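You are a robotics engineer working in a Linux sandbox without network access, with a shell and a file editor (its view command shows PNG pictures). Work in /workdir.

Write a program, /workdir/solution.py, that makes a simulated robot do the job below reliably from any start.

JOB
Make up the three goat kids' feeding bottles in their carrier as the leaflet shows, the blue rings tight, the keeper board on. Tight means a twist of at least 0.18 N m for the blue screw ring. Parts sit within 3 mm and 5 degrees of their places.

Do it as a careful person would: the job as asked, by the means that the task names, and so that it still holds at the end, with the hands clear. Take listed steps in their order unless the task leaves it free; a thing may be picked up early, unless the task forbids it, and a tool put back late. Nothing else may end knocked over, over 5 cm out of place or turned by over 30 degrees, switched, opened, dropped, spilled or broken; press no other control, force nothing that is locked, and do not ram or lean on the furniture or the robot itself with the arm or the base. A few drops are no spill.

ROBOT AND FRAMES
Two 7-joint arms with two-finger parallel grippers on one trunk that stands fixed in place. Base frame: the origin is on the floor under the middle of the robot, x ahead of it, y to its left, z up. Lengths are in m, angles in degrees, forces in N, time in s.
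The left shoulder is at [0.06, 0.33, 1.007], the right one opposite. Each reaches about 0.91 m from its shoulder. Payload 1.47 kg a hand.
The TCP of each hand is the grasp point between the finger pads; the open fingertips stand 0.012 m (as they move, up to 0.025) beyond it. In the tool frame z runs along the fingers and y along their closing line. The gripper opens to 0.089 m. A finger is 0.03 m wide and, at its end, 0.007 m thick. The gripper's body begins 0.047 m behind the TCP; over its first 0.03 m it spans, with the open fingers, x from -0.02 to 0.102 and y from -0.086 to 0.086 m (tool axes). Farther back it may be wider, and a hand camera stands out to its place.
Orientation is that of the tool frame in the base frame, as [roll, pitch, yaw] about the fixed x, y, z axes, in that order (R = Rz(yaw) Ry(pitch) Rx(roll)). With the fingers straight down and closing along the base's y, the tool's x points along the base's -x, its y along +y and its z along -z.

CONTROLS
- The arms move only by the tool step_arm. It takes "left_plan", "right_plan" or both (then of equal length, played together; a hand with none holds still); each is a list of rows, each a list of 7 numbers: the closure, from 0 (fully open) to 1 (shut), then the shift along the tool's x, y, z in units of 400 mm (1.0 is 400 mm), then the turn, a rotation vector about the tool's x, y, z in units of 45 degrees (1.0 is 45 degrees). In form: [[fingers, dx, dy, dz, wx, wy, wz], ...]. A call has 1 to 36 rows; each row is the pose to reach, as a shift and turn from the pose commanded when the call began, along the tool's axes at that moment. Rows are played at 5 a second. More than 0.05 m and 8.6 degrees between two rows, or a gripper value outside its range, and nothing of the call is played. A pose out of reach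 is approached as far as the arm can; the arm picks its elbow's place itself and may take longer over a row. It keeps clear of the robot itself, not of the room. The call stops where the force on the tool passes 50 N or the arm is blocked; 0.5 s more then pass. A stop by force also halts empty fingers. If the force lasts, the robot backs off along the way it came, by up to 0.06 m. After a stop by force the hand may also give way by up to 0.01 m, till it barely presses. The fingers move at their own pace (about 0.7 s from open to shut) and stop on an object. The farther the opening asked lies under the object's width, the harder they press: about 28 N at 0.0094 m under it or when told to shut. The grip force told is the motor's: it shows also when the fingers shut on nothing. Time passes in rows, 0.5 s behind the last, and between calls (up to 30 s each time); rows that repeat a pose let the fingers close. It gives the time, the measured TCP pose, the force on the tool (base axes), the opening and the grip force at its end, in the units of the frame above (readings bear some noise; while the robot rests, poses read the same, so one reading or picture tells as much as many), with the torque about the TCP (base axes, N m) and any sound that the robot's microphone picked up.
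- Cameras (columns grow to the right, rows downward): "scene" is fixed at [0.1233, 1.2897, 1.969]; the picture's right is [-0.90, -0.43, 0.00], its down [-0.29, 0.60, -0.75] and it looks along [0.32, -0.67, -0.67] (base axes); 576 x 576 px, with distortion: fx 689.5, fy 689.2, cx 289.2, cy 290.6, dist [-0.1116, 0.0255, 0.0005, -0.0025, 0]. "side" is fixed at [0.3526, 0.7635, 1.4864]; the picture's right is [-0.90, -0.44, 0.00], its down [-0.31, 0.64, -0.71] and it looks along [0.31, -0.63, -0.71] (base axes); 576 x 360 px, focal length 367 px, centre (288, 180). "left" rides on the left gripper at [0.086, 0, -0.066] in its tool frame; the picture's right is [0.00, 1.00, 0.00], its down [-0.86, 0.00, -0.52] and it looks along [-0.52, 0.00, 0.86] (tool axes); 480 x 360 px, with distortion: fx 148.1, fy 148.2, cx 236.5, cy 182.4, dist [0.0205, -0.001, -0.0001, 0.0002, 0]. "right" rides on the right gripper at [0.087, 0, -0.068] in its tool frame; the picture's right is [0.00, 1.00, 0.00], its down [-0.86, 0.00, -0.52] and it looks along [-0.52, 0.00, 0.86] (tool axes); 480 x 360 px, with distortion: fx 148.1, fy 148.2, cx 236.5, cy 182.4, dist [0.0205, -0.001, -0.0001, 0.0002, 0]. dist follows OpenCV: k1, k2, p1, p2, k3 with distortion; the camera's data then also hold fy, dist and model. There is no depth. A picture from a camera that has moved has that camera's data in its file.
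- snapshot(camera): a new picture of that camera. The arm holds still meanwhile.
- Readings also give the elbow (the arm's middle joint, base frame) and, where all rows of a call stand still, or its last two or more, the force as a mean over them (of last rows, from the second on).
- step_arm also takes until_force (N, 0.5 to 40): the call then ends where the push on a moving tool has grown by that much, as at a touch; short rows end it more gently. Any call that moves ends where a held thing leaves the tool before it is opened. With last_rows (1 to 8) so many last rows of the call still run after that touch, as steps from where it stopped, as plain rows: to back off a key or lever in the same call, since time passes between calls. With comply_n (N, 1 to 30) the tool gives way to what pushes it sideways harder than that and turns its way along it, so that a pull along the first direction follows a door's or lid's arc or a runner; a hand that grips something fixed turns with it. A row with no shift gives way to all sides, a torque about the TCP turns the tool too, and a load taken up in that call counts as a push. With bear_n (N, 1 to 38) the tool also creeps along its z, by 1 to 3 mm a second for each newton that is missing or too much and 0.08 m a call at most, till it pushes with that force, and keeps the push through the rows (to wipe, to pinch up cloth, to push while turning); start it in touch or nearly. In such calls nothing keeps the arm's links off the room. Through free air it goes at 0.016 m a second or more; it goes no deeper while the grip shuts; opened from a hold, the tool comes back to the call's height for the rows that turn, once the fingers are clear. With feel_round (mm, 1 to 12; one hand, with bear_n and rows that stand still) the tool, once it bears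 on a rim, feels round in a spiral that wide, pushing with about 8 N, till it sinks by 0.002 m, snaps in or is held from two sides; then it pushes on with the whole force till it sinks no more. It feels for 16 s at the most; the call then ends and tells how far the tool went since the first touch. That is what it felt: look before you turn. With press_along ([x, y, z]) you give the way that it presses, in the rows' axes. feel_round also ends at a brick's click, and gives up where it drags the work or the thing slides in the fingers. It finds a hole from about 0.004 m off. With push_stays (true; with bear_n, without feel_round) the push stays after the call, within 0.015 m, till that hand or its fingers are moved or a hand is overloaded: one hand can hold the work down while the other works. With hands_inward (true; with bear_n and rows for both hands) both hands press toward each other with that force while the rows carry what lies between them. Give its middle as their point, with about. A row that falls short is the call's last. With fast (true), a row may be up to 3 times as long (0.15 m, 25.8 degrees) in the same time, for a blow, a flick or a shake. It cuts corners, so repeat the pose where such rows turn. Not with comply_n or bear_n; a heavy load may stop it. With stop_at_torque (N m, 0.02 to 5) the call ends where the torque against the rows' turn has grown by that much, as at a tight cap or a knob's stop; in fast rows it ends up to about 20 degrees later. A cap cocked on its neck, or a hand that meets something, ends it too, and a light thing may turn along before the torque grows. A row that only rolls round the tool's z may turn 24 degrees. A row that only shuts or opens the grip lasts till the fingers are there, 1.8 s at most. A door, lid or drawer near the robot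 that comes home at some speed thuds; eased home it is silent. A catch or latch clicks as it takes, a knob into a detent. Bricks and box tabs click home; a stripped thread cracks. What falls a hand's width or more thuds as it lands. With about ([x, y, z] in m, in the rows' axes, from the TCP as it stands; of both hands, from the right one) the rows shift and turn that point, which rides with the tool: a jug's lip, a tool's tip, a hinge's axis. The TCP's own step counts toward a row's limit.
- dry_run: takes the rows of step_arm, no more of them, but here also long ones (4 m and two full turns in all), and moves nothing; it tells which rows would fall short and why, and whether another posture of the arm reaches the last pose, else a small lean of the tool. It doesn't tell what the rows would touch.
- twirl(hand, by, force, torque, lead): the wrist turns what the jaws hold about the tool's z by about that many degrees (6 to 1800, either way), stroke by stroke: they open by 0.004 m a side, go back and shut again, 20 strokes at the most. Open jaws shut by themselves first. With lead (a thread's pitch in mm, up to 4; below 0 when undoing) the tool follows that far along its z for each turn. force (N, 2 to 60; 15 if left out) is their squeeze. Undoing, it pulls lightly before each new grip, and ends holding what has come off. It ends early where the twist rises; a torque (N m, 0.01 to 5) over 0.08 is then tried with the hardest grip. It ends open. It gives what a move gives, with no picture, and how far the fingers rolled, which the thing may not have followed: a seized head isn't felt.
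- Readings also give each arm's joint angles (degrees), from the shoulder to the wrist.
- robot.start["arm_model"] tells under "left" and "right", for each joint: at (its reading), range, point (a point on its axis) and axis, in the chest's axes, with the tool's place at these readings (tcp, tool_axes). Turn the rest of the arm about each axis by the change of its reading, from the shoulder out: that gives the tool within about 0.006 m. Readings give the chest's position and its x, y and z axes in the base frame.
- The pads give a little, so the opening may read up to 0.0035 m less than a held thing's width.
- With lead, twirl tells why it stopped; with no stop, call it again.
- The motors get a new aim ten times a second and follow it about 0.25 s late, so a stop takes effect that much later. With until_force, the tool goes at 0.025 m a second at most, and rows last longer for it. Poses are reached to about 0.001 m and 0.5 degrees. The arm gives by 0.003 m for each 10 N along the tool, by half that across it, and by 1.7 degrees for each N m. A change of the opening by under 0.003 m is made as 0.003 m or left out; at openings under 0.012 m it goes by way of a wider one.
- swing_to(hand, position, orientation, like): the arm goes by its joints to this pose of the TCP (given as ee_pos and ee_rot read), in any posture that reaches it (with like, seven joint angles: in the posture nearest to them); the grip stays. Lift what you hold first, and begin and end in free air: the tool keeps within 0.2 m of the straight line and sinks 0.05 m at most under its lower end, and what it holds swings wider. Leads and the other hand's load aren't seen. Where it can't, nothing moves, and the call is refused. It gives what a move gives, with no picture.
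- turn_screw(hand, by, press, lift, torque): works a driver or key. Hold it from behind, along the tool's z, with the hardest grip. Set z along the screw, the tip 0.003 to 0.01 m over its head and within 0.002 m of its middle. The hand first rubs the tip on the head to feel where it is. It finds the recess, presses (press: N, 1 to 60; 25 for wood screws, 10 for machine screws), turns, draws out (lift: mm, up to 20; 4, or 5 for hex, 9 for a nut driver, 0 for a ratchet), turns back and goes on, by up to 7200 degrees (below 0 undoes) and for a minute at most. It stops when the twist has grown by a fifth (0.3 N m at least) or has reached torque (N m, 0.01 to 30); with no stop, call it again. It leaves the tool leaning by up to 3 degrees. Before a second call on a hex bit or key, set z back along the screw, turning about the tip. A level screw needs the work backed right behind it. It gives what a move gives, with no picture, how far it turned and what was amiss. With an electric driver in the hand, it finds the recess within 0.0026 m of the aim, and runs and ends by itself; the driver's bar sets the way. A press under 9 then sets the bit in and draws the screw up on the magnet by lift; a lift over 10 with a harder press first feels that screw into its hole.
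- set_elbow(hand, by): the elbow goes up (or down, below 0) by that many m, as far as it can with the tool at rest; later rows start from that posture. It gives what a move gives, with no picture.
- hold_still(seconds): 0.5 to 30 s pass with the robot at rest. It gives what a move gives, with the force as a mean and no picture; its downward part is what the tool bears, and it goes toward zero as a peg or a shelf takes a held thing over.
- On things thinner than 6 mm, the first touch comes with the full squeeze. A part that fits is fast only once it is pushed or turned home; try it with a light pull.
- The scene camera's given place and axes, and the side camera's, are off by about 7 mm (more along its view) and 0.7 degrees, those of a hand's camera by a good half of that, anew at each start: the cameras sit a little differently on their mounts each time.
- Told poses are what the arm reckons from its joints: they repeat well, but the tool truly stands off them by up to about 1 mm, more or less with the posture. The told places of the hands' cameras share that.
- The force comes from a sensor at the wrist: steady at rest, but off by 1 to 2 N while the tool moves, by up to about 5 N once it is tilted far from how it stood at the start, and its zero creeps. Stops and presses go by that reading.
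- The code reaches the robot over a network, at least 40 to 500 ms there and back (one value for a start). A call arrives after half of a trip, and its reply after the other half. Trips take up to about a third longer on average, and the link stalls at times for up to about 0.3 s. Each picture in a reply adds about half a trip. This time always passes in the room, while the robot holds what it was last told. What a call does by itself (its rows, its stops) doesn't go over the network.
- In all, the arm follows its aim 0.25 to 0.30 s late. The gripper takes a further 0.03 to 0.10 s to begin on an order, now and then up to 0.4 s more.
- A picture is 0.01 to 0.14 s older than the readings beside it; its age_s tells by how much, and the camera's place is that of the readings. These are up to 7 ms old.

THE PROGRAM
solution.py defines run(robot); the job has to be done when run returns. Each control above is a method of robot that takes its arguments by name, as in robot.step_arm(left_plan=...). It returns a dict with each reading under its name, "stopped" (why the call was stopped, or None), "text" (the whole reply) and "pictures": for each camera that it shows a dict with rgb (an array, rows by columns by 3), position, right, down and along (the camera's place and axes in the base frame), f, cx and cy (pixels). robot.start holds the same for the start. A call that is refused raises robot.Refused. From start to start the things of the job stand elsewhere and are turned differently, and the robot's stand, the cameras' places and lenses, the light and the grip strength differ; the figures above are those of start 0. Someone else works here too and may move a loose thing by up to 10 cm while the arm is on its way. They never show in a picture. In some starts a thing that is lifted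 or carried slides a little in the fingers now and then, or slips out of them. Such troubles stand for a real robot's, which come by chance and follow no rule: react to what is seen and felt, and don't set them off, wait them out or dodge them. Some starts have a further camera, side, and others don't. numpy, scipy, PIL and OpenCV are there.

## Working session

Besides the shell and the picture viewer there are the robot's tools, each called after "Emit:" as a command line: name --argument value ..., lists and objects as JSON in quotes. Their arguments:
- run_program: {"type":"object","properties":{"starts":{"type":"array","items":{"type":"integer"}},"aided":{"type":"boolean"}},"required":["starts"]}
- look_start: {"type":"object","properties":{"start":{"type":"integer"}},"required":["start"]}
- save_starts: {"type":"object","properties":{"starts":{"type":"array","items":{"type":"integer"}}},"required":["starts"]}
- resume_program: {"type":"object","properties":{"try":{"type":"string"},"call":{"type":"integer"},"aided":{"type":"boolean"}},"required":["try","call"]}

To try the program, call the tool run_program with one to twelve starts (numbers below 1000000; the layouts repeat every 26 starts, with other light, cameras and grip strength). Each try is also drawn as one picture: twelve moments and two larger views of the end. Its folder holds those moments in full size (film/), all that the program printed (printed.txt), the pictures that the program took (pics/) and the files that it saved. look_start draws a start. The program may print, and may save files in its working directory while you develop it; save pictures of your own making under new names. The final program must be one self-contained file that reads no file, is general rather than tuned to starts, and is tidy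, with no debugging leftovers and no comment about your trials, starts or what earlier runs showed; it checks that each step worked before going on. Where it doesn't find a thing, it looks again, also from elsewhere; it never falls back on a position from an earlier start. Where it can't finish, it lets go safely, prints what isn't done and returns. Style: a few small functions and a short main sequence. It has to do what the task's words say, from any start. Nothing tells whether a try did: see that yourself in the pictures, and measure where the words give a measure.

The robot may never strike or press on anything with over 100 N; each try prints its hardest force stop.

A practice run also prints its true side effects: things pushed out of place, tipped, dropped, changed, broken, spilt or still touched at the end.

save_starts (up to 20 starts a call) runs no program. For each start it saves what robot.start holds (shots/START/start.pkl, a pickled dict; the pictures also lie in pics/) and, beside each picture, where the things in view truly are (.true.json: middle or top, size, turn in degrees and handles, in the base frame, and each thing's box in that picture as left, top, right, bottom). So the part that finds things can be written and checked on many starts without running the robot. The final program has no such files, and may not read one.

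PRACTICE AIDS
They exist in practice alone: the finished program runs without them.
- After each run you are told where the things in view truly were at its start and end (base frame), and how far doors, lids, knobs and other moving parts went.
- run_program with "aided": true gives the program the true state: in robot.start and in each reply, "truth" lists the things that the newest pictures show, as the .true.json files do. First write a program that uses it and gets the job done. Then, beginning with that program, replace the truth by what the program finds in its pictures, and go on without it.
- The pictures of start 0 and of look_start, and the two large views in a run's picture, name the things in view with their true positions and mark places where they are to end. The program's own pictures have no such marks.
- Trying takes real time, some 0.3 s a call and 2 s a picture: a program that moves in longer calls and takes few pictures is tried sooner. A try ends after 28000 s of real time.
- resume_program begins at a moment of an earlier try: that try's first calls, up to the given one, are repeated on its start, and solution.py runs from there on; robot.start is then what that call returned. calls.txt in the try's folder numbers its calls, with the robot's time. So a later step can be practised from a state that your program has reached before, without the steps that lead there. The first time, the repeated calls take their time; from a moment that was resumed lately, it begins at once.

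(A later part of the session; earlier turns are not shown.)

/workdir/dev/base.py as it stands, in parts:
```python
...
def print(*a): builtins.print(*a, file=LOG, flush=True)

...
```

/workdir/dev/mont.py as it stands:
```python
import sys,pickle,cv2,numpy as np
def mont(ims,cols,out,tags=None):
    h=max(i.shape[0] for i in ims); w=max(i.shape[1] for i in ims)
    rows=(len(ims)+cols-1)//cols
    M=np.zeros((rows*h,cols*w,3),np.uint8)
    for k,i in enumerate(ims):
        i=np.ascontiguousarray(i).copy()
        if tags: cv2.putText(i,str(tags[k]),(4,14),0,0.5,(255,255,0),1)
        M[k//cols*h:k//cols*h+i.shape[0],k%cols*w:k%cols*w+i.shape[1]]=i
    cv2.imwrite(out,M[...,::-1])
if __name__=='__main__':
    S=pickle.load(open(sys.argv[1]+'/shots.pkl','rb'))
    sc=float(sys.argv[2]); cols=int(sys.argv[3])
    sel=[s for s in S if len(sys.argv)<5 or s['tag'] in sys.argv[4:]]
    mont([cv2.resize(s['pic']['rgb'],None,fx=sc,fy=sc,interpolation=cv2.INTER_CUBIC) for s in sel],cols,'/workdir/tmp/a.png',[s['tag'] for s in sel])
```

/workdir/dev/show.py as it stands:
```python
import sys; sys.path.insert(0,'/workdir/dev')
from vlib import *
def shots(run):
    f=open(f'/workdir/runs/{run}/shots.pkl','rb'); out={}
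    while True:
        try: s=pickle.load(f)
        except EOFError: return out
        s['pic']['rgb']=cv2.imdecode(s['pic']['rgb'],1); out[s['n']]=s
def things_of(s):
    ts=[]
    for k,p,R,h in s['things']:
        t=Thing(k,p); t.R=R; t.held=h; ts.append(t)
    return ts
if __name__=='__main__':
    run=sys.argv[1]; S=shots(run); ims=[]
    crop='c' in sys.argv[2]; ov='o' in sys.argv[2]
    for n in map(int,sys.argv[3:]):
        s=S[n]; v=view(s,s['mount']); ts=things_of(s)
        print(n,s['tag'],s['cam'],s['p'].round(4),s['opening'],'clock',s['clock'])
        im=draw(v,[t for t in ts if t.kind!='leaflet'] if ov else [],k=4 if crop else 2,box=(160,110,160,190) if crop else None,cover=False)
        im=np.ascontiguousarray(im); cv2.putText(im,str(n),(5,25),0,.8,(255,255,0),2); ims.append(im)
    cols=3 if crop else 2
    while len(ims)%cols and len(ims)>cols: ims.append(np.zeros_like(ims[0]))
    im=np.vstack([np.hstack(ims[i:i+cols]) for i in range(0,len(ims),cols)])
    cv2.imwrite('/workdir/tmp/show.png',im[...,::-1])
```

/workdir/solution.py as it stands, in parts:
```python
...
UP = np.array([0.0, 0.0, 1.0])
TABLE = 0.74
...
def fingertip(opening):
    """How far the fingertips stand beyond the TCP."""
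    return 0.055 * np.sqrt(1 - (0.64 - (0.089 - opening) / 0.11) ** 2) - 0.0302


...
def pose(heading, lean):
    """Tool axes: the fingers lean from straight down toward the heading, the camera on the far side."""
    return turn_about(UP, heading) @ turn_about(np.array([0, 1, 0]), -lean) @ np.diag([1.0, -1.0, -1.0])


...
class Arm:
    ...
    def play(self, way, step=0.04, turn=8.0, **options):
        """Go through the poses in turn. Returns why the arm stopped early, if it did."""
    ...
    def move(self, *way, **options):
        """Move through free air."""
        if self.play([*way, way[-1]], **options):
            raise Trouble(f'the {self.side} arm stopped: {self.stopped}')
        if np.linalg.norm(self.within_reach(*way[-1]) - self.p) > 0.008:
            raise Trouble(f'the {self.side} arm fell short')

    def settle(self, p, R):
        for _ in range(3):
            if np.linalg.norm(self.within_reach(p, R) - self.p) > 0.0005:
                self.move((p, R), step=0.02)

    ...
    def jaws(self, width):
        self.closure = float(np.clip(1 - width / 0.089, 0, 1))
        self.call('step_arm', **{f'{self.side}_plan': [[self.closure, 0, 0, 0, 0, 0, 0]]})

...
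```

```bash
cd /workdir && cat runs/019_start14/log.txt | cut -c1-220 | head -150
```

```text
  91.6 survey ['c0.89', 'b0.96', 'r0.90', 'r0.95', 'r0.91', 'v0.95', 'v0.95', 'v0.96', 't0.95', 't0.93', 't0.94', 'l0.79', 'b0.81', 'b0.93', 'b0.96'] mounts [('[1.5 2.7 2.9]', [-0.11, -0.07, 0.01]), ('[-1.3 0.8 4.2]', [-
 105.7 take #20 left True bottle [0.569 0.514 0.76 ] h-30 l15 open 0.0352 q[-29,13,6,118,16,42,-65]
 109.9  aim #21 held bottle e[0.2 -0.1 2.7] tilt0 y-0.6 s0.81/426 | target carrier e[0.2 1.1 0.5] tilt0 y0.1 s0.89/3014 | MISS [0.0 1.2]
 124.5   lower bottle short 2.6 lat [1.3 -1.0] f [ 0.2 -1.1  0.1] stop True q[3,45,20,73,-6,52,-36] call 56 
 127.5   sits bottle True [-0.6 2.0 1.9] tilt 1.0 s0.95 ([0.731, 0.102, 0.814], 0)
 127.5 DONE #22 bottle call 59
 145.4 take #24 left True bottle [0.621 0.385 0.76 ] h-4 l15 open 0.0352 q[-13,14,7,118,2,34,-12]
 148.8  aim #25 held bottle e[1.0 0.6 2.3] tilt0 y0.5 s0.93/565 | target carrier e[0.0 1.1 0.5] tilt0 y0.3 s0.89/3014 | MISS [-0.9 0.5]
 159.3   lower bottle short 1.9 lat [0.2 0.4] f [ 0.4 -1.4  0.7] stop True q[4,36,12,85,-14,45,20] call 74 
 162.2   sits bottle True [-1.3 0.7 1.2] tilt 0.6 s0.98 ([0.728, 0.186, 0.814], 0)
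 162.2 DONE #26 bottle call 77
 179.5 take #28 left True bottle [0.834 0.313 0.76 ] h-1 l20 open 0.0352 q[-4,54,10,57,-10,50,4]
 182.5  aim #29 held bottle e[0.7 0.5 2.1] tilt1 y-0.7 s0.96/621 | target carrier e[0.0 1.4 0.5] tilt0 y0.2 s0.89/3014 | MISS [-0.7 0.9]
 195.8   lower bottle short 2.3 lat [0.8 0.0] f [ 0.3 -1.4  0.7] stop True q[-4,30,12,97,-14,34,14] call 93 
 198.7   sits bottle True [-1.3 0.2 1.4] tilt 0.2 s0.98 ([0.726, 0.27, 0.814], 0)
 198.7 DONE #30 bottle call 96
 211.4 take #32 left True valve [ 0.573 -0.016  0.76 ] h-34 l15 open 0.014 q[16,34,19,107,-21,27,14]
 214.5  aim #33 held valve e[-0.7 0.2 -0.5] tilt0 s0.96/260 | target bottle e[-0.3 0.4 0.0] tilt0 y-1.0 s-1.00/-1 | MISS [0.4 0.2]
 224.6   lower valve short -0.1 lat [0.4 -0.0] f [ 0.4 -0.5  0.2] stop True q[7,41,18,76,-15,50,8] call 111 
 227.5   sits valve True [-0.6 0.9 -1.4] tilt 0.3 s1.00 ([0.731, 0.103, 0.876], 0)
 227.5 DONE #34 valve call 114
 243.6 take #36 left True valve [ 0.629 -0.076  0.76 ] h-36 l15 open 0.014 q[22,48,18,83,-21,38,12]
 247.2  aim #37 held valve e[-0.4 0.3 0.1] tilt0 s0.95/259 | target bottle e[0.0 0.4 0.0] tilt0 y0.0 s-1.00/-1 | MISS [0.5 0.1]
 253.7   lower valve short 0.3 lat [0.4 -0.8] f [ 0.3 -0.7  0.4] stop True q[1,35,15,85,-12,46,7] call 129 
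 256.6   sits valve True [-0.4 -0.3 -0.3] tilt 0.6 s1.00 ([0.729, 0.186, 0.876], 0)
 256.6 DONE #38 valve call 132
 272.7 take #40 left True valve [ 0.616 -0.247  0.76 ] h-46 l25 open 0.014 q[37,65,18,54,-22,38,9]
 277.7  aim #41 held valve e[-0.7 0.4 -0.7] tilt0 s0.95/159 | target bottle e[0.2 0.4 0.0] tilt0 y-2.0 s-1.00/-1 | MISS [0.8 0.0]
 288.3   lower valve short 0.1 lat [-0.2 -0.0] f [ 1.1 -1.3 -0.1] stop True q[-4,26,10,103,-8,27,6] call 149 
 291.2   sits valve True [-0.3 0.6 0.4] tilt 0.3 s1.00 ([0.726, 0.27, 0.876], 0)
 291.2 DONE #42 valve call 152
 306.7 take #44 left True teat [ 0.702 -0.018  0.76 ] h-28 l15 open 0.01 q[19,52,14,72,-16,43,8]
 309.6  aim #45 held teat e[-0.8 0.7 -1.2] tilt0 s0.94/373 | target valve e[-0.3 -0.1 0.4] tilt0 s-1.00/-1 | MISS [0.5 -0.8]
 315.4   lower teat short 10.4 lat [0.3 -0.7] f [ 0.2 -0.8 -0.1] stop True q[9,39,14,73,-12,54,6] call 166 
 318.6   sits teat True [-1.2 -0.1 -3.4] tilt 0.4 s0.84 ([0.731, 0.102, 0.899], 0)
 318.6 DONE #46 teat call 169
 331.2 take #48 left True teat [ 0.665 -0.141  0.76 ] h-38 l20 open 0.0096 q[29,57,15,64,-18,40,9]
 335.4  aim #49 held teat e[0.0 -0.4 -0.3] tilt0 s0.93/283 | target valve e[-0.2 0.2 0.4] tilt0 s-1.00/-1 | MISS [-0.2 0.6]
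 346.6   lower teat short 10.4 lat [0.3 -0.4] f [ 0.5 -1.  -0.2] stop True q[3,29,11,90,-8,42,5] call 184 
 349.5   sits teat True [-2.5 -0.6 -1.7] tilt 1.0 s0.75 ([0.727, 0.186, 0.899], 0)
 349.5 DONE #50 teat call 187
 369.7 take #52 right True teat [ 0.731 -0.23   0.761] h8 l15 open 0.0104 q[37,48,-36,88,39,42,-23]
 383.7   lower teat short -0.2 lat [0.7 -1.5] f [-0.8 -0.6  0.3] stop True q[47,36,-34,110,38,28,-26] call 205 
 386.6 set_down right [ 0.638 -0.181  0.835]
 408.4 take #55 left True teat [ 0.64  -0.179  0.759] h-41 l20 open 0.0096 q[29,60,22,61,-26,43,12]
 413.1  aim #56 held teat e[-0.1 -0.1 -0.8] tilt1 s0.95/191 | target valve e[0.5 0.9 0.4] tilt0 s-1.00/-1 | MISS [0.6 1.1]
 425.3   lower teat short 10.5 lat [0.3 -0.6] f [ 0.3 -1.4 -0.4] stop True q[-7,27,14,94,-10,40,6] call 226 
 428.2   sits teat True [-0.5 -0.2 -2.1] tilt 1.3 s0.85 ([0.727, 0.27, 0.899], 0)
 428.2 DONE #57 teat call 229
 446.2 take #59 left True ring [ 0.779 -0.029  0.759] h3 l30 open 0.0432 q[29,66,1,51,-27,40,50]
 450.2  aim #60 held ring e[-0.4 0.3 0.1] tilt0 s0.91/576 | target bottle e[0.3 0.6 0.0] tilt0 y-1.0 s-1.00/-1 | MISS [0.7 0.4]
 458.3   lower ring short 5.6 lat [-0.1 -0.9] f [ 0.8 -0.1  0.2] stop True q[-16,42,40,88,-7,36,-44] call 244 
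 469.4     twist 0.073 h51 f [ 0.1 -1.9 -0.2] z 0.9005 open 0.0504
 484.9     twist 0.075 h51 f [ 0.2 -1.8 -0.2] z 0.8997 open 0.0516
 501.0     twist 0.085 h51 f [ 0.1 -2.1 -0.4] z 0.8985 open 0.0504
 516.1     twist 0.064 h51 f [-0.1 -2.  -0.3] z 0.8978 open 0.0508
 531.7     twist 0.063 h51 f [-0.1 -1.9 -0.4] z 0.8960 open 0.0504
 546.0     twist 0.075 h51 f [ 0.1 -2.2 -0.5] z 0.8968 open 0.0504
 551.3     twist 0.027 h21 f [ 0.5 -1.9 -0.7] z 0.8970 open 0.0436
 553.9     twist 0.108 h19 f [ 0.6 -1.9 -0.4] z 0.8969 open 0.0436
 556.5     twist 0.114 h17 f [ 0.8 -1.4 -0.4] z 0.8968 open 0.0436
 559.1     twist 0.318 h16 f [ 0.4 -2.6 -0.5] z 0.8967 open 0.0436
 561.7     twist 0.329 h14 f [ 0.8 -2.5 -0.5] z 0.8967 open 0.0432
 564.3     twist 0.360 h12 f [ 1.3 -2.7 -0.3] z 0.8967 open 0.0432
 564.3   screwed twist 0.28
 567.3 DONE #60 ring call 304
 583.5 take #62 left True ring [ 0.741 -0.147  0.76 ] h-35 l30 open 0.0436 q[29,72,14,44,-19,35,8]
 587.7  aim #63 held ring e[-0.8 1.1 -0.8] tilt0 s0.90/420 | target bottle e[0.2 0.4 0.0] tilt0 y0.0 s-1.00/-1 | MISS [1.0 -0.7]
 595.3   lower ring short 15.3 lat [0.7 -0.3] f [ 0.8 -1.4 -1.4] stop True q[1,27,12,103,-14,21,10] call 319 REJ
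 608.6 TROUBLE in aim the place for a ring could not be seen call 327
 615.0 TROUBLE in set_down the left arm fell short call 328
 616.9 TROUBLE in set_down the left arm fell short call 329
 618.8    TEXT 330 empty_hands/set_down stopped in row 2 (left hand): the force on the tool passed its limit at 53 N (the readings
 618.8 TROUBLE in set_down the left arm stopped: stopped in row 2 (left hand): the force on the tool passed its limit at 53 N (the readings are from after the stop); the commanded pose is now the measured one call 330
 620.7 TROUBLE in set_down the left arm fell short call 331
 622.6 TROUBLE in set_down the left arm fell short call 332
 622.6 END cpu 31
```

```bash
cd /workdir && cat runs/019_start14/calls.txt | sed -n 312,335p | cut -c1-250; ls runs/019_start14 runs/019_start14/film; python3 dev/show.py 019_start14 c 62 63 64 65 66 67
```

```text
312 580.3 s step_arm
313 582.2 s step_arm
314 583.5 s step_arm
315 587.7 s step_arm
316 588.1 s snapshot
317 590.2 s step_arm
318 593.3 s step_arm
319 595.3 s step_arm
320 597.5 s step_arm
321 597.9 s snapshot
322 601.3 s step_arm
323 601.7 s snapshot
324 605.0 s step_arm
325 605.5 s snapshot
326 608.6 s step_arm
327 609.0 s snapshot
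328 615.0 s step_arm
329 616.9 s step_arm
330 618.8 s step_arm
331 620.7 s step_arm
332 622.6 s step_arm
runs/019_start14:
calls.txt
film
film.png
log.txt
pics
printed.txt
shots.pkl
solution.py

runs/019_start14/film:
00_0s.png
01_25s.png
02_61s.png
03_98s.png
04_125s.png
05_159s.png
06_204s.png
07_252s.png
08_315s.png
09_419s.png
10_522s.png
11_623s.png
62 fit_part/fetch/try_to_take left [ 0.7362 -0.1431  0.7771] 0.0576 clock 575.5
63 fit_part/put_on/aim left [0.6801 0.1984 0.9792] 0.0436 clock 587.7
64 fit_part/put_on/aim left [0.6778 0.1982 0.9803] 0.0436 clock 597.5
65 fit_part/put_on/aim left [0.6792 0.1974 0.98  ] 0.0436 clock 601.3
66 fit_part/put_on/aim left [0.678  0.1973 0.9796] 0.0436 clock 605.0
67 fit_part/put_on/aim left [0.6783 0.1973 0.9804] 0.0436 clock 608.6
```

View /workdir/tmp/show.png

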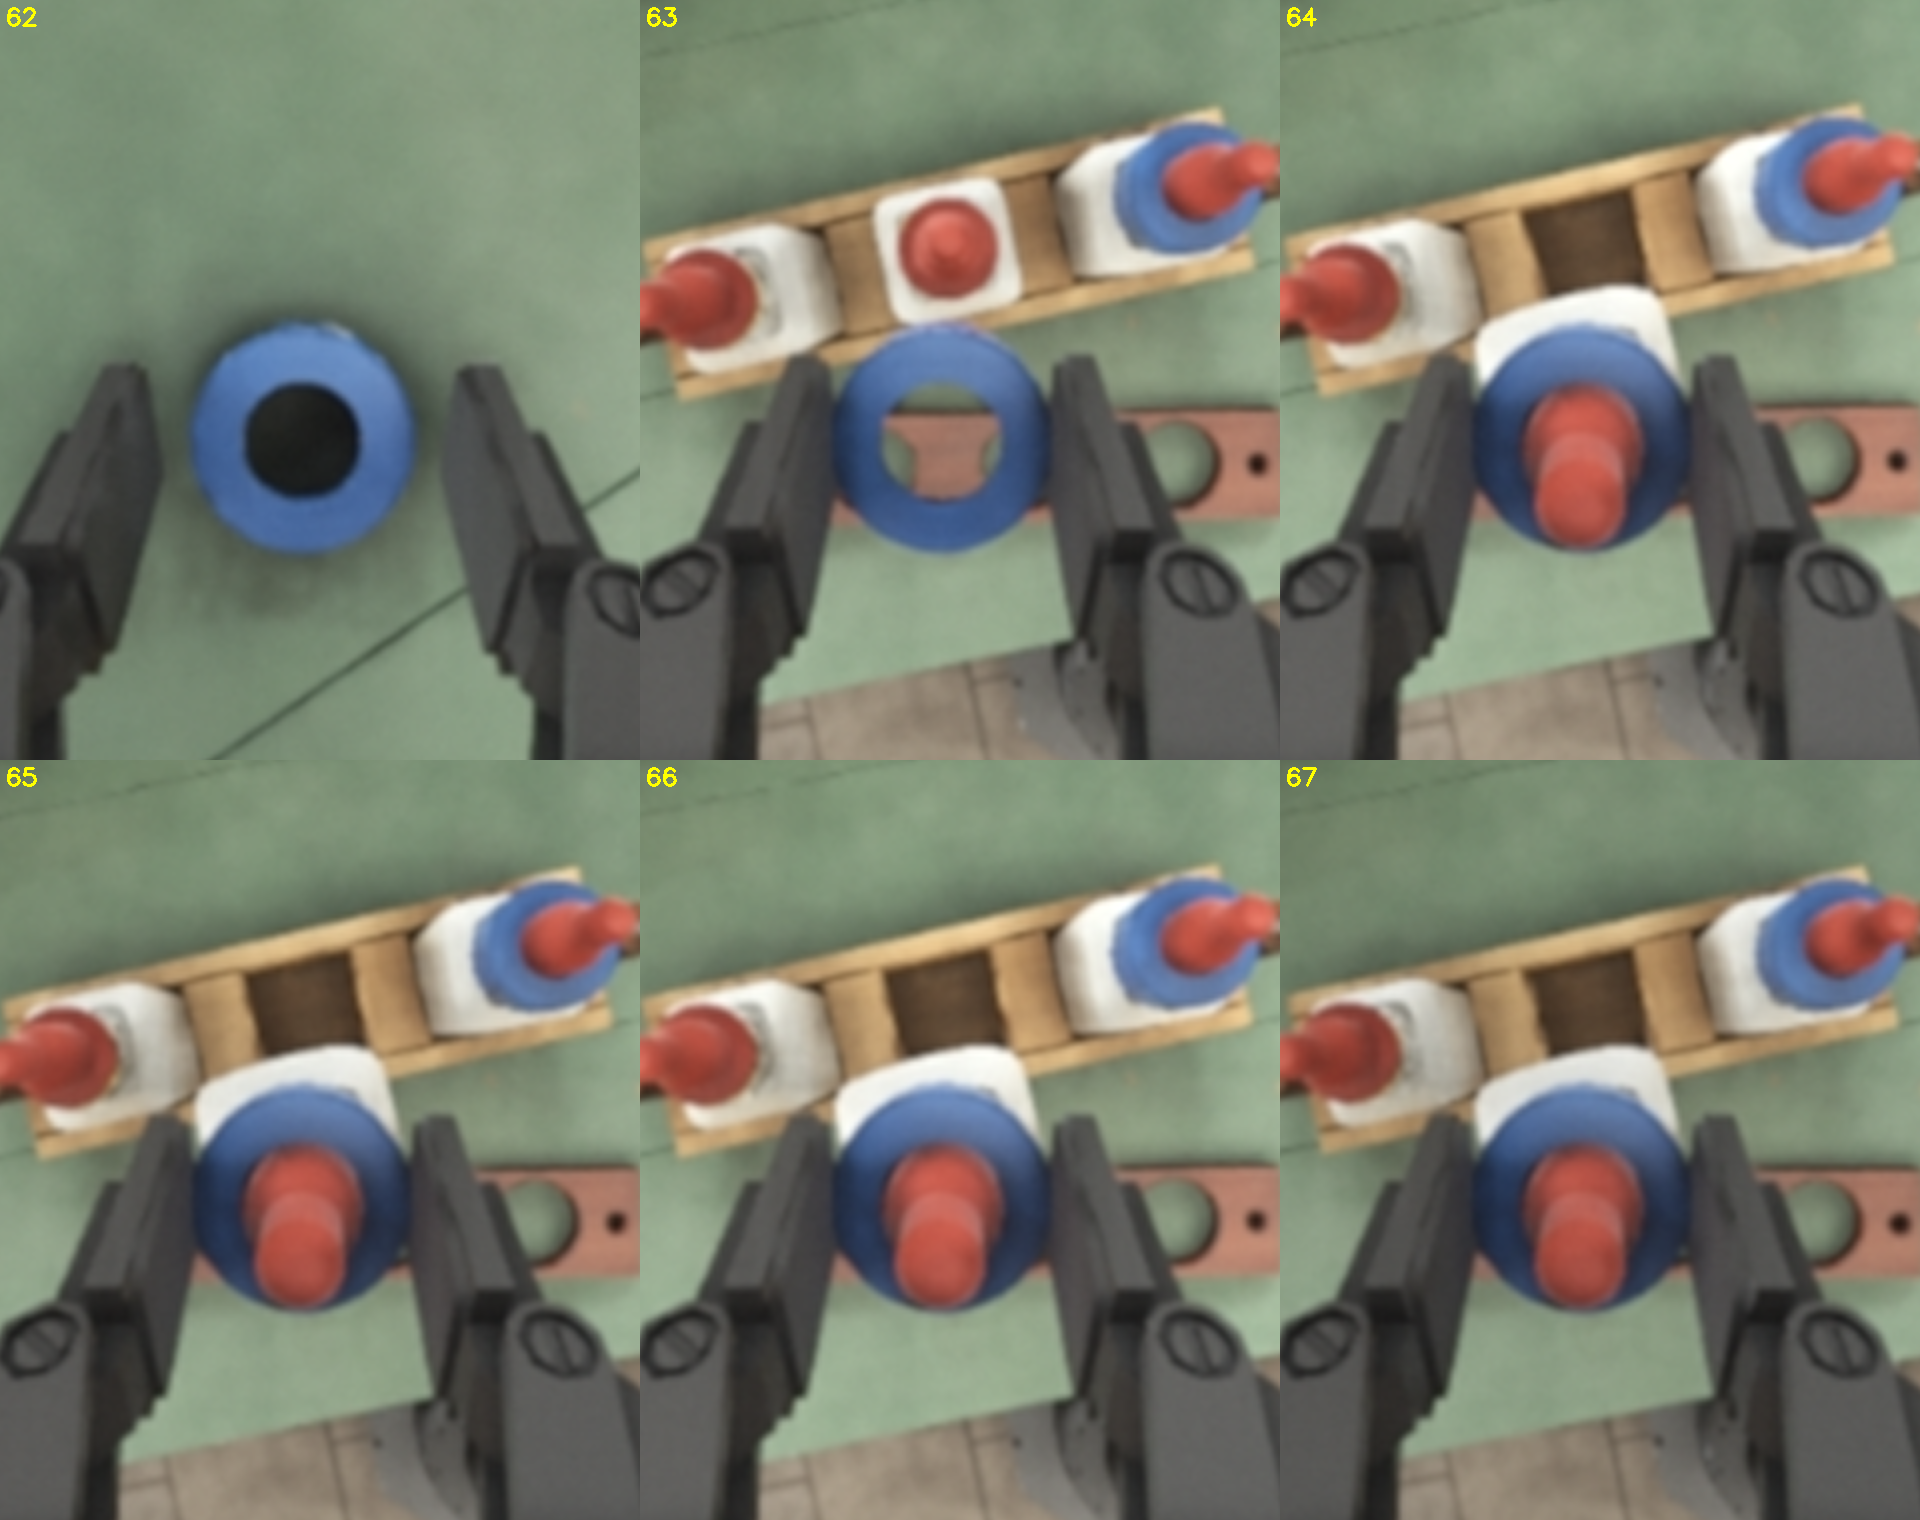

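```bash
cd /workdir && cat > tmp/q.py <<'E'
import sys; sys.path.insert(0,'/workdir/dev')
from show import *
S=shots('019_start14')
for n in (63,64,67):
    s=S[n]; print(n,s['p'].round(4))
    for k,p,R,h in s['things']:
        if h: print('  held',k,p.round(4))
    for u in s['truth']:
        if abs(u['centre'][1]-.19)<.03 and 'board' not in u['name']: print('  ',u['name'],u['centre'],u['tilt'],u['yaw'])
E
python3 tmp/q.py; grep -h "lower ring" runs/016*/log.txt runs/019*/log.txt | grep -v "short -\|short 0\." | sed -E 's/ q\[[^]]*\]//' | awk '{print $5}' | sort -n | tr '\n' ' '; echo; grep -B2 -A3 "lower ring.*REJ" runs/016*/log.txt runs/019*/log.txt | grep -E "aim|lower" | sed -E 's/ q\[[^]]*\]//; s/runs\///; s/\/log.txt//; s/ s-?[0-9.]+\/-?[0-9]+//g' | cut -c1-200
```

```text
63 [0.6801 0.1984 0.9792]
  held ring [0.6862 0.197  0.9422]
   wooden bottle carrier [0.728, 0.185, 0.807] 0 -89.0
   square feeding bottle [0.728, 0.186, 0.814] 0 -90.0
   yellow flow valve [0.728, 0.186, 0.876] 0 -82.0
   red rubber teat [0.727, 0.186, 0.899] 0 -57.0
   blue screw ring [0.687, 0.196, 0.954] 0 2.0
64 [0.6778 0.1982 0.9803]
  held ring [0.6839 0.1968 0.9433]
   wooden bottle carrier [0.728, 0.186, 0.807] 0 -89.0
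   square feeding bottle [0.684, 0.196, 0.893] 1 -89.0
   yellow flow valve [0.685, 0.197, 0.955] 1 -77.0
   red rubber teat [0.685, 0.197, 0.978] 1 -51.0
   blue screw ring [0.685, 0.197, 0.954] 1 2.0
67 [0.6783 0.1973 0.9804]
  held ring [0.6844 0.1963 0.9434]
   wooden bottle carrier [0.728, 0.186, 0.807] 0 -89.0
   square feeding bottle [0.684, 0.196, 0.893] 0 -89.0
   yellow flow valve [0.685, 0.196, 0.955] 0 -76.0
   red rubber teat [0.685, 0.196, 0.978] 0 -51.0
   blue screw ring [0.685, 0.196, 0.954] 0 2.0
5.3 5.5 5.6 5.6 5.6 5.7 5.7 5.7 5.7 5.7 5.7 5.7 5.7 5.8 5.8 5.9 5.9 5.9 5.9 6.0 6.0 6.0 6.1 6.5 7.6 15.2 15.3 16.6 17.0 17.4 17.4 18.6 
019_start10- 407.0  aim #69 held ring e[-0.3 -0.2 -1.1] tilt0 | target bottle e[0.9 0.1 0.0] tilt0 y6.0 | MISS [1.2 0.3]
019_start10: 413.6   lower ring short 17.4 lat [0.6 0.2] f [ 0.2 -0.1 -0.2] stop True call 251 REJ
019_start10- 415.6  aim #70 held ring e[-0.7 0.9 -1.0] tilt1 | target bottle e[0.4 0.1 0.0] tilt0 y6.0 | MISS [1.1 -0.8]
019_start10- 422.7   lower ring short 6.0 lat [0.4 -0.5] f [ 0.2 -0.5  0.3] stop True call 256 
019_start14- 587.7  aim #63 held ring e[-0.8 1.1 -0.8] tilt0 | target bottle e[0.2 0.4 0.0] tilt0 y0.0 | MISS [1.0 -0.7]
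019_start14: 595.3   lower ring short 15.3 lat [0.7 -0.3] f [ 0.8 -1.4 -1.4] stop True call 319 REJ
019_start14- 608.6 TROUBLE in aim the place for a ring could not be seen call 327
019_start19- 425.5  aim #57 held ring e[0.7 -0.0 0.6] tilt0 | target bottle e[1.1 -0.3 0.0] tilt0 y0.0 | MISS [0.5 -0.3]
019_start19: 436.6   lower ring short 16.6 lat [0.2 0.7] f [0.5 0.9 0.3] stop True call 245 REJ
019_start19- 438.7  aim #58 held ring e[0.7 0.3 -0.0] tilt0 | target bottle e[1.1 -0.2 0.0] tilt0 y0.0 | MISS [0.3 -0.5]
019_start19- 450.1   lower ring short 5.7 lat [0.6 -0.3] f [0.7 0.8 0.5] stop True call 253 
019_start19- 773.1  aim #70 held ring e[1.3 0.2 -0.1] tilt0 | target bottle e[0.7 -1.4 0.0] tilt0 y1.0 | MISS [-0.6 -1.6]
019_start19: 784.1   lower ring short 18.6 lat [0.2 -0.1] f [0.5 0.6 0.5] stop True call 433 REJ
019_start19- 786.1  aim #71 held ring e[1.1 -0.5 0.6] tilt0 | target bottle e[0.9 -1.2 0.0] tilt0 y1.0 | MISS [-0.2 -0.8]
019_start19- 797.8   lower ring short 5.7 lat [0.1 0.5] f [0.3 0.8 0.9] stop True call 441 
019_start2- 443.4  aim #56 held ring e[0.6 0.1 -0.2] tilt0 | target bottle e[0.3 -0.5 0.0] tilt0 y0.0 | MISS [-0.3 -0.6]
019_start2: 452.4   lower ring short 15.2 lat [0.2 0.2] f [ 0.2 -0.3 -0.7] stop True call 307 REJ
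019_start2- 454.3  aim #57 held ring e[0.0 0.5 -0.3] tilt1 | target bottle e[-0.1 -0.1 0.0] tilt0 y-1.0 | MISS [-0.1 -0.6]
019_start2: 463.4   lower ring short 17.4 lat [0.1 -0.3] f [ 0.1 -0.7 -0.7] stop True call 315 REJ
019_start2- 465.3  aim #58 held ring e[-0.0 0.2 -0.4] tilt2 | target bottle e[0.4 -0.2 0.0] tilt0 y-1.0 | MISS [0.5 -0.4]
019_start2- 474.7   lower ring short 5.3 lat [0.0 -0.3] f [ 0.3 -0.6  0.7] stop True call 323 
019_start4- 489.0  aim #54 held ring e[0.1 1.2 0.1] tilt0 | target bottle e[0.8 1.2 0.0] tilt0 y-13.0 | MISS [0.7 -0.0]
019_start4: 499.5   lower ring short 17.0 lat [0.7 -0.4] f [ 0.6 -0.6 -0.6] stop True call 296 REJ
019_start4- 501.5  aim #55 held ring e[0.1 1.3 0.5] tilt0 | target bottle e[-0.2 0.8 0.0] tilt0 y-13.0 | MISS [-0.3 -0.5]
019_start4- 508.7   lower ring short 6.0 lat [-0.0 -0.0] f [ 0.3 -0.4  0.3] stop True call 301 
```

```bash
cd /workdir && grep -h -E "SLIP" runs/014*/log.txt runs/015*/log.txt runs/016*/log.txt runs/019*/log.txt | cut -c1-120; echo; for s in 8 10 2; do echo == $s; grep -B3 -A8 "DROP" runs/019_start$s/log.txt | sed -E 's/ q\[[^]]*\]//; s/ s-?[0-9.]+\/-?[0-9]+//g' | cut -c1-260; done; cat runs/019_start10/printed.txt; ls runs/019_start10
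```

```text
 253.6    SLIP? #41 teat e[-0.1 0.3 -3.9] tilt0 s0.98/55 open 0.022
 261.2    SLIP? #42 teat e[0.4 -0.5 -3.7] tilt1 s0.98/55 open 0.022
 101.3    SLIP? #16 bottle e[1.7 -1.1 4.2] tilt0 y-0.4 s0.94/157 open 0.0349
 115.8    SLIP? #17 bottle e[1.7 -0.6 4.8] tilt0 y0.0 s0.94/157 open 0.0349
 489.1    SLIP? #62 ring e[1.1 -0.1 -0.7] tilt11 s1.00/123 open 0.0431
 499.6    SLIP? #63 ring e[1.2 -0.1 -0.1] tilt10 s1.00/123 open 0.0431
 512.6    SLIP? #64 ring e[0.5 -0.2 0.0] tilt9 s1.00/123 open 0.0431
 257.4    SLIP? #42 teat e[0.3 0.1 9.0] tilt2 s0.80/41 open 0.0137
 298.1    SLIP? #49 teat e[0.2 -0.2 4.1] tilt1 s0.79/52 open 0.0139
 325.1    SLIP? #48 teat e[0.3 -0.7 3.6] tilt1 s0.76/51 open 0.0088
 333.1    SLIP? #49 teat e[0.2 -0.1 4.6] tilt1 s0.76/51 open 0.0132
 234.9    SLIP? #37 teat e[-0.9 0.0 3.4] tilt1 s0.75/53 open 0.0136
 183.0    SLIP? #27 valve e[0.3 0.9 5.3] tilt0 s1.00/34 open 0.0137
 670.4    SLIP? #64 ring e[0.8 -0.2 2.8] tilt3 s0.98/137 open 0.0433
 679.9    SLIP? #65 ring e[0.1 -0.5 2.5] tilt1 s0.98/137 open 0.0433
 254.3    SLIP? #43 teat e[0.4 0.1 3.2] tilt0 s0.74/46 open 0.009
 261.4    SLIP? #44 teat e[0.3 0.6 3.4] tilt1 s0.74/46 open 0.0133
 686.5    SLIP? #79 ring e[1.6 -2.0 0.4] tilt0 s0.84/399 open 0.0437
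 721.1    SLIP? #82 ring e[3.7 -3.0 -0.5] tilt2 s0.84/399 open 0.0431
 567.0    SLIP? #60 ring e[-1.9 -2.1 0.7] tilt0 s0.94/376 open 0.0433
 306.1    SLIP? #50 ring e[2.4 -2.7 1.4] tilt2 s0.95/596 open 0.0432

== 8
 223.4 take #31 left True valve [ 0.585 -0.242  0.76 ] h-48 l20 open 0.014
 226.6    TEXT 125 fit_part/put_on/aim heard: thud
 226.6    TEXT 125 fit_part/put_on/aim stopped in row 12 (left hand): the held thing left the tool; the commanded pose is now the
 226.6    DROP left [0.6358, 0.0481, 0.9469] 0.0 valve {'name': 'yellow flow valve', 'centre': [0.677, -0.045, 0.757], 'size': [0.035, 0.035, 0.023], 'yaw': -161.0, 'tilt': 37, 'foot_top_z': [0.736, 0.778]}
 226.6 TROUBLE in aim the left arm stopped: stopped in row 12 (left hand): the held thing left the tool; the commanded pose is now the measured one call 127
 231.7 TROUBLE in try_to_take there is no room to grip a valve call 129
 231.7 TROUBLE in try_to_take there is no room to grip a valve call 129
 231.7 TROUBLE in try_to_take there is no room to grip a valve call 129
 231.7 TROUBLE in try_to_take there is no room to grip a valve call 129
 236.4 END cpu 18
== 10
 272.5 take #49 left True valve [ 0.614 -0.056  0.76 ] h-35 l15 open 0.0139
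 274.7    TEXT 157 fit_part/put_on/aim heard: thud
 274.7    TEXT 157 fit_part/put_on/aim stopped in row 7 (left hand): the held thing left the tool; the commanded pose is now the 
 274.7    DROP left [0.6268, 0.0203, 0.9465] 0.0 valve {'name': 'yellow flow valve', 'centre': [0.642, -0.07, 0.751], 'size': [0.035, 0.035, 0.023], 'yaw': -78.0, 'tilt': 0, 'foot_top_z': [0.74, 0.763]}
 274.7 TROUBLE in aim the left arm stopped: stopped in row 7 (left hand): the held thing left the tool; the commanded pose is now the measured one call 159
 282.3   MOVED #50 target [ 0.642 -0.07 ] by [14.0 -89.7] valve e[0.2 -0.0 0.4] tilt0
 282.3 take #50 left False valve [ 0.642 -0.07   0.74 ] h-39 l25 open 0.0279
 292.3 take #52 left True valve [ 0.642 -0.07   0.76 ] h-34 l15 open 0.0139
 296.1  aim #53 held valve e[0.1 -0.2 -0.6] tilt0 | target bottle e[0.3 0.2 0.0] tilt0 y7.0 | MISS [0.2 0.4]
 304.0   lower valve short -0.0 lat [0.6 -0.6] f [0.1 0.5 0.9] stop True call 177 
 306.6   sits valve True [-0.9 0.1 -1.1] tilt 0.2 s1.00 ([0.72, 0.272, 0.876], 0)
 306.6 DONE #54 valve call 180
== 2
  70.3   sits bottle True [-1.2 1.6 1.6] tilt 1.0 s0.96 ([0.717, 0.096, 0.814], 0)
  70.3 DONE #13 bottle call 39
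  84.9    TEXT 49 fit_part/fetch/try_to_take stopped in row 2 (left hand): the held thing left the tool; the commanded pose is now the 
  84.9    DROP left [0.7379, 0.4677, 0.8887] 0.0 bottle {'name': 'square feeding bottle', 'centre': [0.735, 0.469, 0.799], 'size': [0.052, 0.052, 0.118], 'yaw': -94.0, 'tilt': 0, 'foot_top_z': [0.74, 0.858]}
  84.9 TROUBLE in try_to_take the left arm stopped: stopped in row 2 (left hand): the held thing left the tool; the commanded pose is now the measured one call 51
 101.2 take #17 left True bottle [0.734 0.469 0.76 ] h1 l15 open 0.0349
 104.6  aim #18 held bottle e[-0.8 -0.7 -0.2] tilt0 y0.3 | target carrier e[-0.1 -0.3 0.5] tilt0 y0.2 | MISS [0.7 0.4]
 114.4   lower bottle short -0.1 lat [0.5 0.4] f [-0.1  0.   0.6] stop True call 69 
 116.7   sits bottle True [-0.3 0.8 1.6] tilt 0.6 s1.00 ([0.717, 0.181, 0.814], 0)
 116.7 DONE #19 bottle call 72
 127.8 take #21 left True bottle [0.626 0.413 0.76 ] h-42 l15 open 0.0349
 130.4  aim #22 held bottle e[0.8 0.1 2.9] tilt0 y0.5 | target carrier e[-0.3 0.4 0.5] tilt0 y0.2 | MISS [-1.0 0.3]
calls.txt
film
film.png
log.txt
pics
printed.txt
shots.pkl
solution.py
```

```bash
cd /workdir && for d in runs/016* runs/019*; do echo "$d $(grep -c SLIP $d/log.txt) slips, $(grep -c DROP $d/log.txt) drops, $(grep -c MOVED $d/log.txt) moved; valve leans: $(grep -E 'take.*True valve' $d/log.txt | grep -o ' l[0-9]* ' | tr -d '\n')"; done; cat runs/019_start13/log.txt | sed -E 's/ q\[[^]]*\]//; s/ s-?[0-9.]+\/-?[0-9]+//g' | cut -c1-200 | grep -v twist | tail -12
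```

```text
runs/016_start0 3 slips, 0 drops, 0 moved; valve leans:  l15  l15  l15 
runs/016_start1 2 slips, 0 drops, 0 moved; valve leans:  l15  l15  l15 
runs/016_start12 2 slips, 0 drops, 0 moved; valve leans:  l15  l15  l15 
runs/016_start16 0 slips, 0 drops, 0 moved; valve leans:  l15  l15  l30 
runs/016_start24 0 slips, 0 drops, 0 moved; valve leans:  l15  l15  l15 
runs/016_start3 1 slips, 0 drops, 0 moved; valve leans:  l15  l15  l15 
runs/016_start6 3 slips, 0 drops, 0 moved; valve leans:  l15  l15  l15 
runs/016_start7 2 slips, 0 drops, 0 moved; valve leans:  l15  l15  l20 
runs/019_start10 2 slips, 1 drops, 1 moved; valve leans:  l15  l15  l15  l15 
runs/019_start11 1 slips, 0 drops, 0 moved; valve leans:  l15  l15  l15 
runs/019_start13 0 slips, 0 drops, 2 moved; valve leans:  l15  l15  l16 
runs/019_start14 0 slips, 0 drops, 0 moved; valve leans:  l15  l15  l25 
runs/019_start15 0 slips, 0 drops, 0 moved; valve leans:  l15  l15  l15 
runs/019_start19 0 slips, 0 drops, 0 moved; valve leans:  l15  l15  l20 
runs/019_start2 1 slips, 1 drops, 0 moved; valve leans:  l15  l15  l15 
runs/019_start4 0 slips, 0 drops, 0 moved; valve leans:  l15  l15  l15 
runs/019_start5 0 slips, 0 drops, 0 moved; valve leans:  l15  l15  l15 
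runs/019_start8 0 slips, 1 drops, 0 moved; valve leans:  l15  l15  l20 
 630.4   lower ring short 0.3 lat [0.2 0.0] f [0.  0.2 1.2] stop True call 374 
 632.9 set_down right [ 0.71  -0.084  0.822]
 652.8 take #61 left True ring [ 0.719 -0.078  0.761] h-32 l20 open 0.0431
 656.8  aim #62 held ring e[-0.3 -0.2 0.6] tilt0 | target bottle e[-0.2 0.2 0.0] tilt0 y-1.0 | MISS [0.1 0.4]
 667.4   lower ring short 5.9 lat [0.2 -0.4] f [-0.1 -0.1  0.5] stop True call 395 
 783.4 DONE #62 ring call 470
 783.4 TROUBLE in try_to_take there is no room to grip a board call 470
 783.4 TROUBLE in try_to_take there is no room to grip a board call 470
 783.4 TROUBLE in try_to_take there is no room to grip a board call 470
 783.4 TROUBLE in try_to_take there is no room to grip a board call 470
 783.4 TROUBLE in try_to_take there is no room to grip a board call 470
 786.3 END cpu 25
```

```bash
cd /workdir && sed -n 146,160p runs/019_start10/calls.txt; head -3 runs/019_start10/calls.txt; sed -n 114,127p runs/019_start8/calls.txt; ls dev; cat dev/x1.py 2>/dev/null | head -50; cat dev/vlib.py
```

```text
146 259.3 s step_arm
147 260.8 s step_arm
148 262.2 s step_arm
149 262.4 s snapshot
150 266.3 s step_arm
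151 266.5 s snapshot
152 267.9 s step_arm
153 269.7 s step_arm
154 269.9 s snapshot
155 271.3 s step_arm
156 272.5 s step_arm
157 274.7 s step_arm
158 276.4 s hold_still
159 276.7 s snapshot
160 278.0 s step_arm
1 3.0 s swing_to
2 6.7 s swing_to
3 9.4 s step_arm
114 208.4 s step_arm
115 209.7 s step_arm
116 211.2 s step_arm
117 211.5 s snapshot
118 216.3 s step_arm
119 216.6 s snapshot
120 218.1 s step_arm
121 220.0 s step_arm
122 220.3 s snapshot
123 222.1 s step_arm
124 223.4 s step_arm
125 226.6 s step_arm
126 228.4 s hold_still
127 228.8 s snapshot
acc.py
base.py
brief
e1.py
e2.py
e3.py
e3lib.py
e4.py
e4lib.py
e5.py
e6.py
harness.py
lg
mk
mont.py
moves.py
prof.py
shape.py
show.py
t1.py
t2.py
t3.py
vlib.py
x1.py
x2.py

def run(robot):
    a = Arm(robot, 'left'); a.closure = 1 - a.opening / .089
    out = open('log.txt', 'w')
    def say(tag):
        r = robot.hold_still(seconds=0.5); a.read(r)
        t = [u for u in robot.snapshot(camera='left')['truth'] if 'teat' in u['name'] and np.hypot(*(np.array(u['centre'][:2]) - a.p[:2])) < .04]
        print(tag, 'z %.4f' % a.p[2], 'open', a.opening, 'grip', r['left_grip_force'], 'f', a.force, [(u['centre'], u['tilt']) for u in t], file=out, flush=True)
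    p0, R = a.p.copy(), a.R.copy()
    say('start')
    for dz, widths in ((0, (.019, .017, .015, .012, 0)), (.007, (.017, .015, 0)), (.022, (.009, .006, 0))):
        for w in widths:
            a.play([(p0 + UP * dz, R)] * 2)
            a.jaws(w); print('  stop', a.stopped, file=out); say('dz %.3f ask %.3f' % (dz, w))
            s = a.play([(p0 + UP * (dz + .015), R)] * 2); print('  stop', s, file=out); say('   up')
            a.play([(p0 + UP * dz, R)] * 2)
            a.jaws(.035)
import pickle, sys, time, glob
sys.path.insert(0,'/workdir/dev')
from mont import mont
exec(''.join(open(f).read() for f in sorted(glob.glob('/workdir/src/[a-f]_*.py'))))
KIND={'carrier':'carrier','feeding':'bottle','valve':'valve','teat':'teat','ring':'ring','keeper':'board'}
HALF={'carrier':.0675,'bottle':.059,'valve':.0114,'teat':.024,'ring':.011,'board':.006}
def kind_of(t): return next(v for k,v in KIND.items() if k in t['name'])
def from_truth(t):
    k=kind_of(t); T=Thing(k,np.subtract(t['centre'],[0,0,HALF[k]]),t['yaw']); T.tilt0=t['tilt']
    if abs(T.p[2]-TABLE)<.0012: T.p[2]=TABLE
    T.p0=T.p.copy(); T.yaw0=t['yaw']; return T
def load(run): return pickle.load(open(f'/workdir/runs/{run}/shots.pkl','rb'))
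def view(s,mount): return View(s['pic'],mount,s['p'],s['R'],s['opening'])
def draw(v,things,others=(),k=3,box=None,cover=True):
    im=cv2.resize(v.picture['rgb'],None,fx=k,fy=k,interpolation=cv2.INTER_CUBIC)
    if cover:
        c=cv2.resize((v.cover([])>8).astype(np.uint8),None,fx=k,fy=k,interpolation=cv2.INTER_NEAREST)
        im[(cv2.dilate(c,np.ones((3,3)))-c)>0]=(255,0,255)
    for t in things:
        places,normals=outlines(v,t,v.cover([u for u in (*things,*others) if u is not t]))
        if len(places):
            o=edge_offsets(v,places,normals,t.kind,2); px=v.project(places)
            for p,d in zip(px,o):
                cv2.circle(im,tuple(np.int32((p+.5)*k-.5)),1,(0,255,0) if abs(d)<1 else (255,255,0) if np.isfinite(d) else (255,0,0),-1)
    if box is not None: x,y,w,h=box; im=im[max(0,y*k):(y+h)*k,max(0,x*k):(x+w)*k]
    return im
np.set_printoptions(suppress=True,linewidth=160)
def parts(s): return [t for t in s['truth'] if any(k in t['name'] for k in KIND) and 'leaflet' not in t['name']]
```

```bash
cd /workdir && cat > dev/x3.py <<'E'

def run(robot):
    a = Arm(robot, 'left'); a.closure = 1.0
    out = open('log.txt', 'w')
    def say(tag):
        r = robot.snapshot(camera='left')
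        t = min([u for u in r['truth'] if 'valve' in u['name']], key=lambda u: np.linalg.norm(u['centre'] - a.p), default=None)
        print(tag, 'p', a.p, 'open', a.opening, t and ((np.array(t['centre']) - a.p).round(4) * 1000, t['tilt']), a.stopped, file=out, flush=True)
    p0, R = a.p.copy(), a.R.copy()
    say('start')
    for k in range(2):
        for dz in (.04, .08, .12, .16):
            a.play([(p0 + UP * dz, R)]); say('up %.2f' % dz)
            if a.stopped: return
        for dy in (.04, .08, .12, .08, .04, 0):
            a.play([(p0 + (0, dy, .16), R)]); say('across %.2f' % dy)
            if a.stopped: return
        a.play([(p0, R)]); say('down')
E
cat src/[a-f]*.py dev/x3.py > solution.py
```

```text
(no output)
```

Emit:
resume_program --try "019_start10" --call 156 --aided true

```text
start 10: the program ran to its end; ended at 278 s after 7 calls; force stops 0; side effects: none; picture: runs/020_start10/film.png
truly, at the start (base frame, m): wooden bottle carrier middle [0.711, 0.188, 0.807], turned -96.0 degrees; square feeding bottle middle [0.597, 0.4, 0.799], turned -82.0 degrees; yellow flow valve middle [0.555, -0.058, 0.751], turned -70.0 degrees; red rubber teat middle [0.642, 0.008, 0.764], turned -92.0 degrees; square feeding bottle middle [0.587, 0.495, 0.799], turned -107.0 degrees; yellow flow valve middle [0.613, -0.056, 0.751], turned -79.0 degrees; red rubber teat middle [0.674, -0.098, 0.764], turned -116.0 degrees; square feeding bottle middle [0.807, 0.397, 0.799], turned -71.0 degrees; yellow flow valve middle [0.553, -0.173, 0.751], turned -110.0 degrees; red rubber teat middle [0.683, -0.163, 0.764], turned -62.0 degrees; dark keeper board middle [0.553, 0.147, 0.746], turned -90.0 degrees; blue screw ring middle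 [0.736, -0.038, 0.751], turned 4.0 degrees; blue screw ring middle [0.802, -0.135, 0.751], turned -12.0 degrees; blue screw ring middle [0.76, -0.242, 0.751], turned 28.0 degrees
truly, at the end (base frame, m): wooden bottle carrier middle [0.711, 0.188, 0.807], turned -96.0 degrees; square feeding bottle middle [0.711, 0.188, 0.814], turned -97.0 degrees; yellow flow valve middle [0.712, 0.188, 0.876], turned -44.0 degrees; red rubber teat middle [0.642, 0.008, 0.764], turned -92.0 degrees; square feeding bottle middle [0.701, 0.104, 0.814], turned -96.0 degrees; yellow flow valve middle [0.618, -0.053, 0.751], turned -80.0 degrees; red rubber teat middle [0.674, -0.098, 0.764], turned -116.0 degrees; square feeding bottle middle [0.72, 0.272, 0.814], turned -97.0 degrees; yellow flow valve middle [0.701, 0.104, 0.876], turned -84.0 degrees; red rubber teat middle [0.683, -0.163, 0.764], turned -62.0 degrees; dark keeper board middle [0.553, 0.147, 0.746], turned -90.0 degrees; blue screw ring middle [0.736, -0.038, 0.751], turned 4.0 degrees; blue screw ring middle [0.802, -0.135, 0.751], turned -12.0 degrees; blue screw ring middle [0.76, -0.242, 0.751], turned 28.0 degrees
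```

```bash
cd /workdir && cat runs/020_start10/log.txt; tail -8 runs/020_start10/calls.txt
```

```text
start p [ 0.6126 -0.055   0.7994] open 0.0139 (array([  0.4,  -1. , -28.4]), 0) None
up 0.04 p [ 0.6119 -0.055   0.8395] open 0.0139 (array([  1.1,  -1. , -28.5]), 0) None
up 0.08 p [ 0.6122 -0.0548  0.8785] open 0.0139 (array([  1.8,  -1.2, -27.5]), 0) None
up 0.12 p [ 0.6134 -0.0555  0.92  ] open 0.0 (array([   4.6,    2.5, -168. ]), 0) stopped in row 2 (left hand): the held thing left the tool; the commanded pose is now the measured one
156 272.5 s step_arm
157 272.7 s snapshot
158 274.0 s step_arm
159 274.3 s snapshot
160 275.4 s step_arm
161 275.6 s snapshot
162 277.1 s step_arm
163 277.3 s snapshot
```

```bash
cd /workdir && cat > dev/x3.py <<'E'

def run(robot):
    a = Arm(robot, 'left'); a.closure = 1 - a.opening / .089
    out = open('log.txt', 'w')
    def near():
        r = robot.snapshot(camera='left')
        return min([u for u in r['truth'] if 'valve' in u['name']], key=lambda u: np.linalg.norm(u['centre'] - a.p), default=None)
    def say(tag):
        t = near()
        print(tag, 'p', a.p, 'open', a.opening, 'f', a.force, t and ((np.array(t['centre']) - a.p).round(4) * 1000, t['tilt']), a.stopped, file=out, flush=True)
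    c = np.array(near()['centre']); R = pose(a.heading, 0)
    p0 = np.array([c[0], c[1], TABLE + .0105 + fingertip(.014)])
    a.move((p0 + UP * .01, R)); a.settle(p0, R); a.jaws(0)
    say('start')
    for dz in (.02, .04, .06, .08, .10, .12, .14, .16, .18):
        a.play([(p0 + UP * dz, R)]); say('up %.2f' % dz)
        if a.stopped: return
    for dy in (.04, .08, .12, .08, .04, 0):
        a.play([(p0 + (0, dy, .18), R)]); say('across %.2f' % dy)
        if a.stopped: return
E
cat src/[a-f]*.py dev/x3.py > solution.py
```

```text
(no output)
```

Emit:
resume_program --try "019_start10" --call 154 --aided true

```text
start 10: the program ran to its end; ended at 286 s after 19 calls; force stops 0; side effects: none; picture: runs/021_start10/film.png
truly, at the start (base frame, m): wooden bottle carrier middle [0.711, 0.188, 0.807], turned -96.0 degrees; square feeding bottle middle [0.597, 0.4, 0.799], turned -82.0 degrees; yellow flow valve middle [0.555, -0.058, 0.751], turned -70.0 degrees; red rubber teat middle [0.642, 0.008, 0.764], turned -92.0 degrees; square feeding bottle middle [0.587, 0.495, 0.799], turned -107.0 degrees; yellow flow valve middle [0.613, -0.056, 0.751], turned -79.0 degrees; red rubber teat middle [0.674, -0.098, 0.764], turned -116.0 degrees; square feeding bottle middle [0.807, 0.397, 0.799], turned -71.0 degrees; yellow flow valve middle [0.553, -0.173, 0.751], turned -110.0 degrees; red rubber teat middle [0.683, -0.163, 0.764], turned -62.0 degrees; dark keeper board middle [0.553, 0.147, 0.746], turned -90.0 degrees; blue screw ring middle [0.736, -0.038, 0.751], turned 4.0 degrees; blue screw ring middle [0.802, -0.135, 0.751], turned -12.0 degrees; blue screw ring middle [0.76, -0.242, 0.751], turned 28.0 degrees
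truly, at the end (base frame, m): wooden bottle carrier middle [0.711, 0.188, 0.807], turned -96.0 degrees; square feeding bottle middle [0.711, 0.188, 0.814], turned -97.0 degrees; yellow flow valve middle [0.712, 0.188, 0.876], turned -44.0 degrees; red rubber teat middle [0.642, 0.008, 0.764], turned -92.0 degrees; square feeding bottle middle [0.701, 0.104, 0.814], turned -96.0 degrees; yellow flow valve middle [0.588, -0.062, 0.752], turned -72.0 degrees; red rubber teat middle [0.674, -0.098, 0.764], turned -116.0 degrees; square feeding bottle middle [0.72, 0.272, 0.814], turned -97.0 degrees; yellow flow valve middle [0.701, 0.104, 0.876], turned -84.0 degrees; red rubber teat middle [0.683, -0.163, 0.764], turned -62.0 degrees; dark keeper board middle [0.553, 0.147, 0.746], turned -90.0 degrees; blue screw ring middle [0.736, -0.038, 0.751], turned 4.0 degrees; blue screw ring middle [0.802, -0.135, 0.751], turned -12.0 degrees; blue screw ring middle [0.76, -0.242, 0.751], turned 28.0 degrees
```

```bash
cd /workdir && cat runs/021_start10/log.txt
```

```text
start p [ 0.6125 -0.0565  0.7761] open 0.0139 f [-0.9  0.8  4.6] (array([  0.5,   0.5, -25.1]), 0) None
up 0.02 p [ 0.6125 -0.0561  0.7933] open 0.0139 f [0.  0.1 0.2] (array([  0.5,   0.1, -24.3]), 0) None
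up 0.04 p [ 0.6135 -0.0563  0.815 ] open 0.0139 f [0.2 0.3 0.2] (array([  0.5,   0.3, -24. ]), 0) None
up 0.06 p [ 0.6125 -0.0556  0.8356] open 0.0139 f [ 0.2  0.2 -0.3] (array([  0.5,   0.6, -24.6]), 0) None
up 0.08 p [ 0.6133 -0.0558  0.8553] open 0.0139 f [0.  0.4 0. ] (array([ -0.3,  -0.2, -24.3]), 0) None
up 0.10 p [ 0.6131 -0.0554  0.8747] open 0.0139 f [-0.1  0.4  0. ] (array([ -0.1,  -0.6, -23.7]), 0) None
up 0.12 p [ 0.6129 -0.0572  0.8965] open 0.0 f [0.1 0.  0.3] (array([ -24.9,   -4.8, -144.5]), 134) stopped in row 1 (left hand): the held thing left the tool; the commanded pose is now the measured one
```

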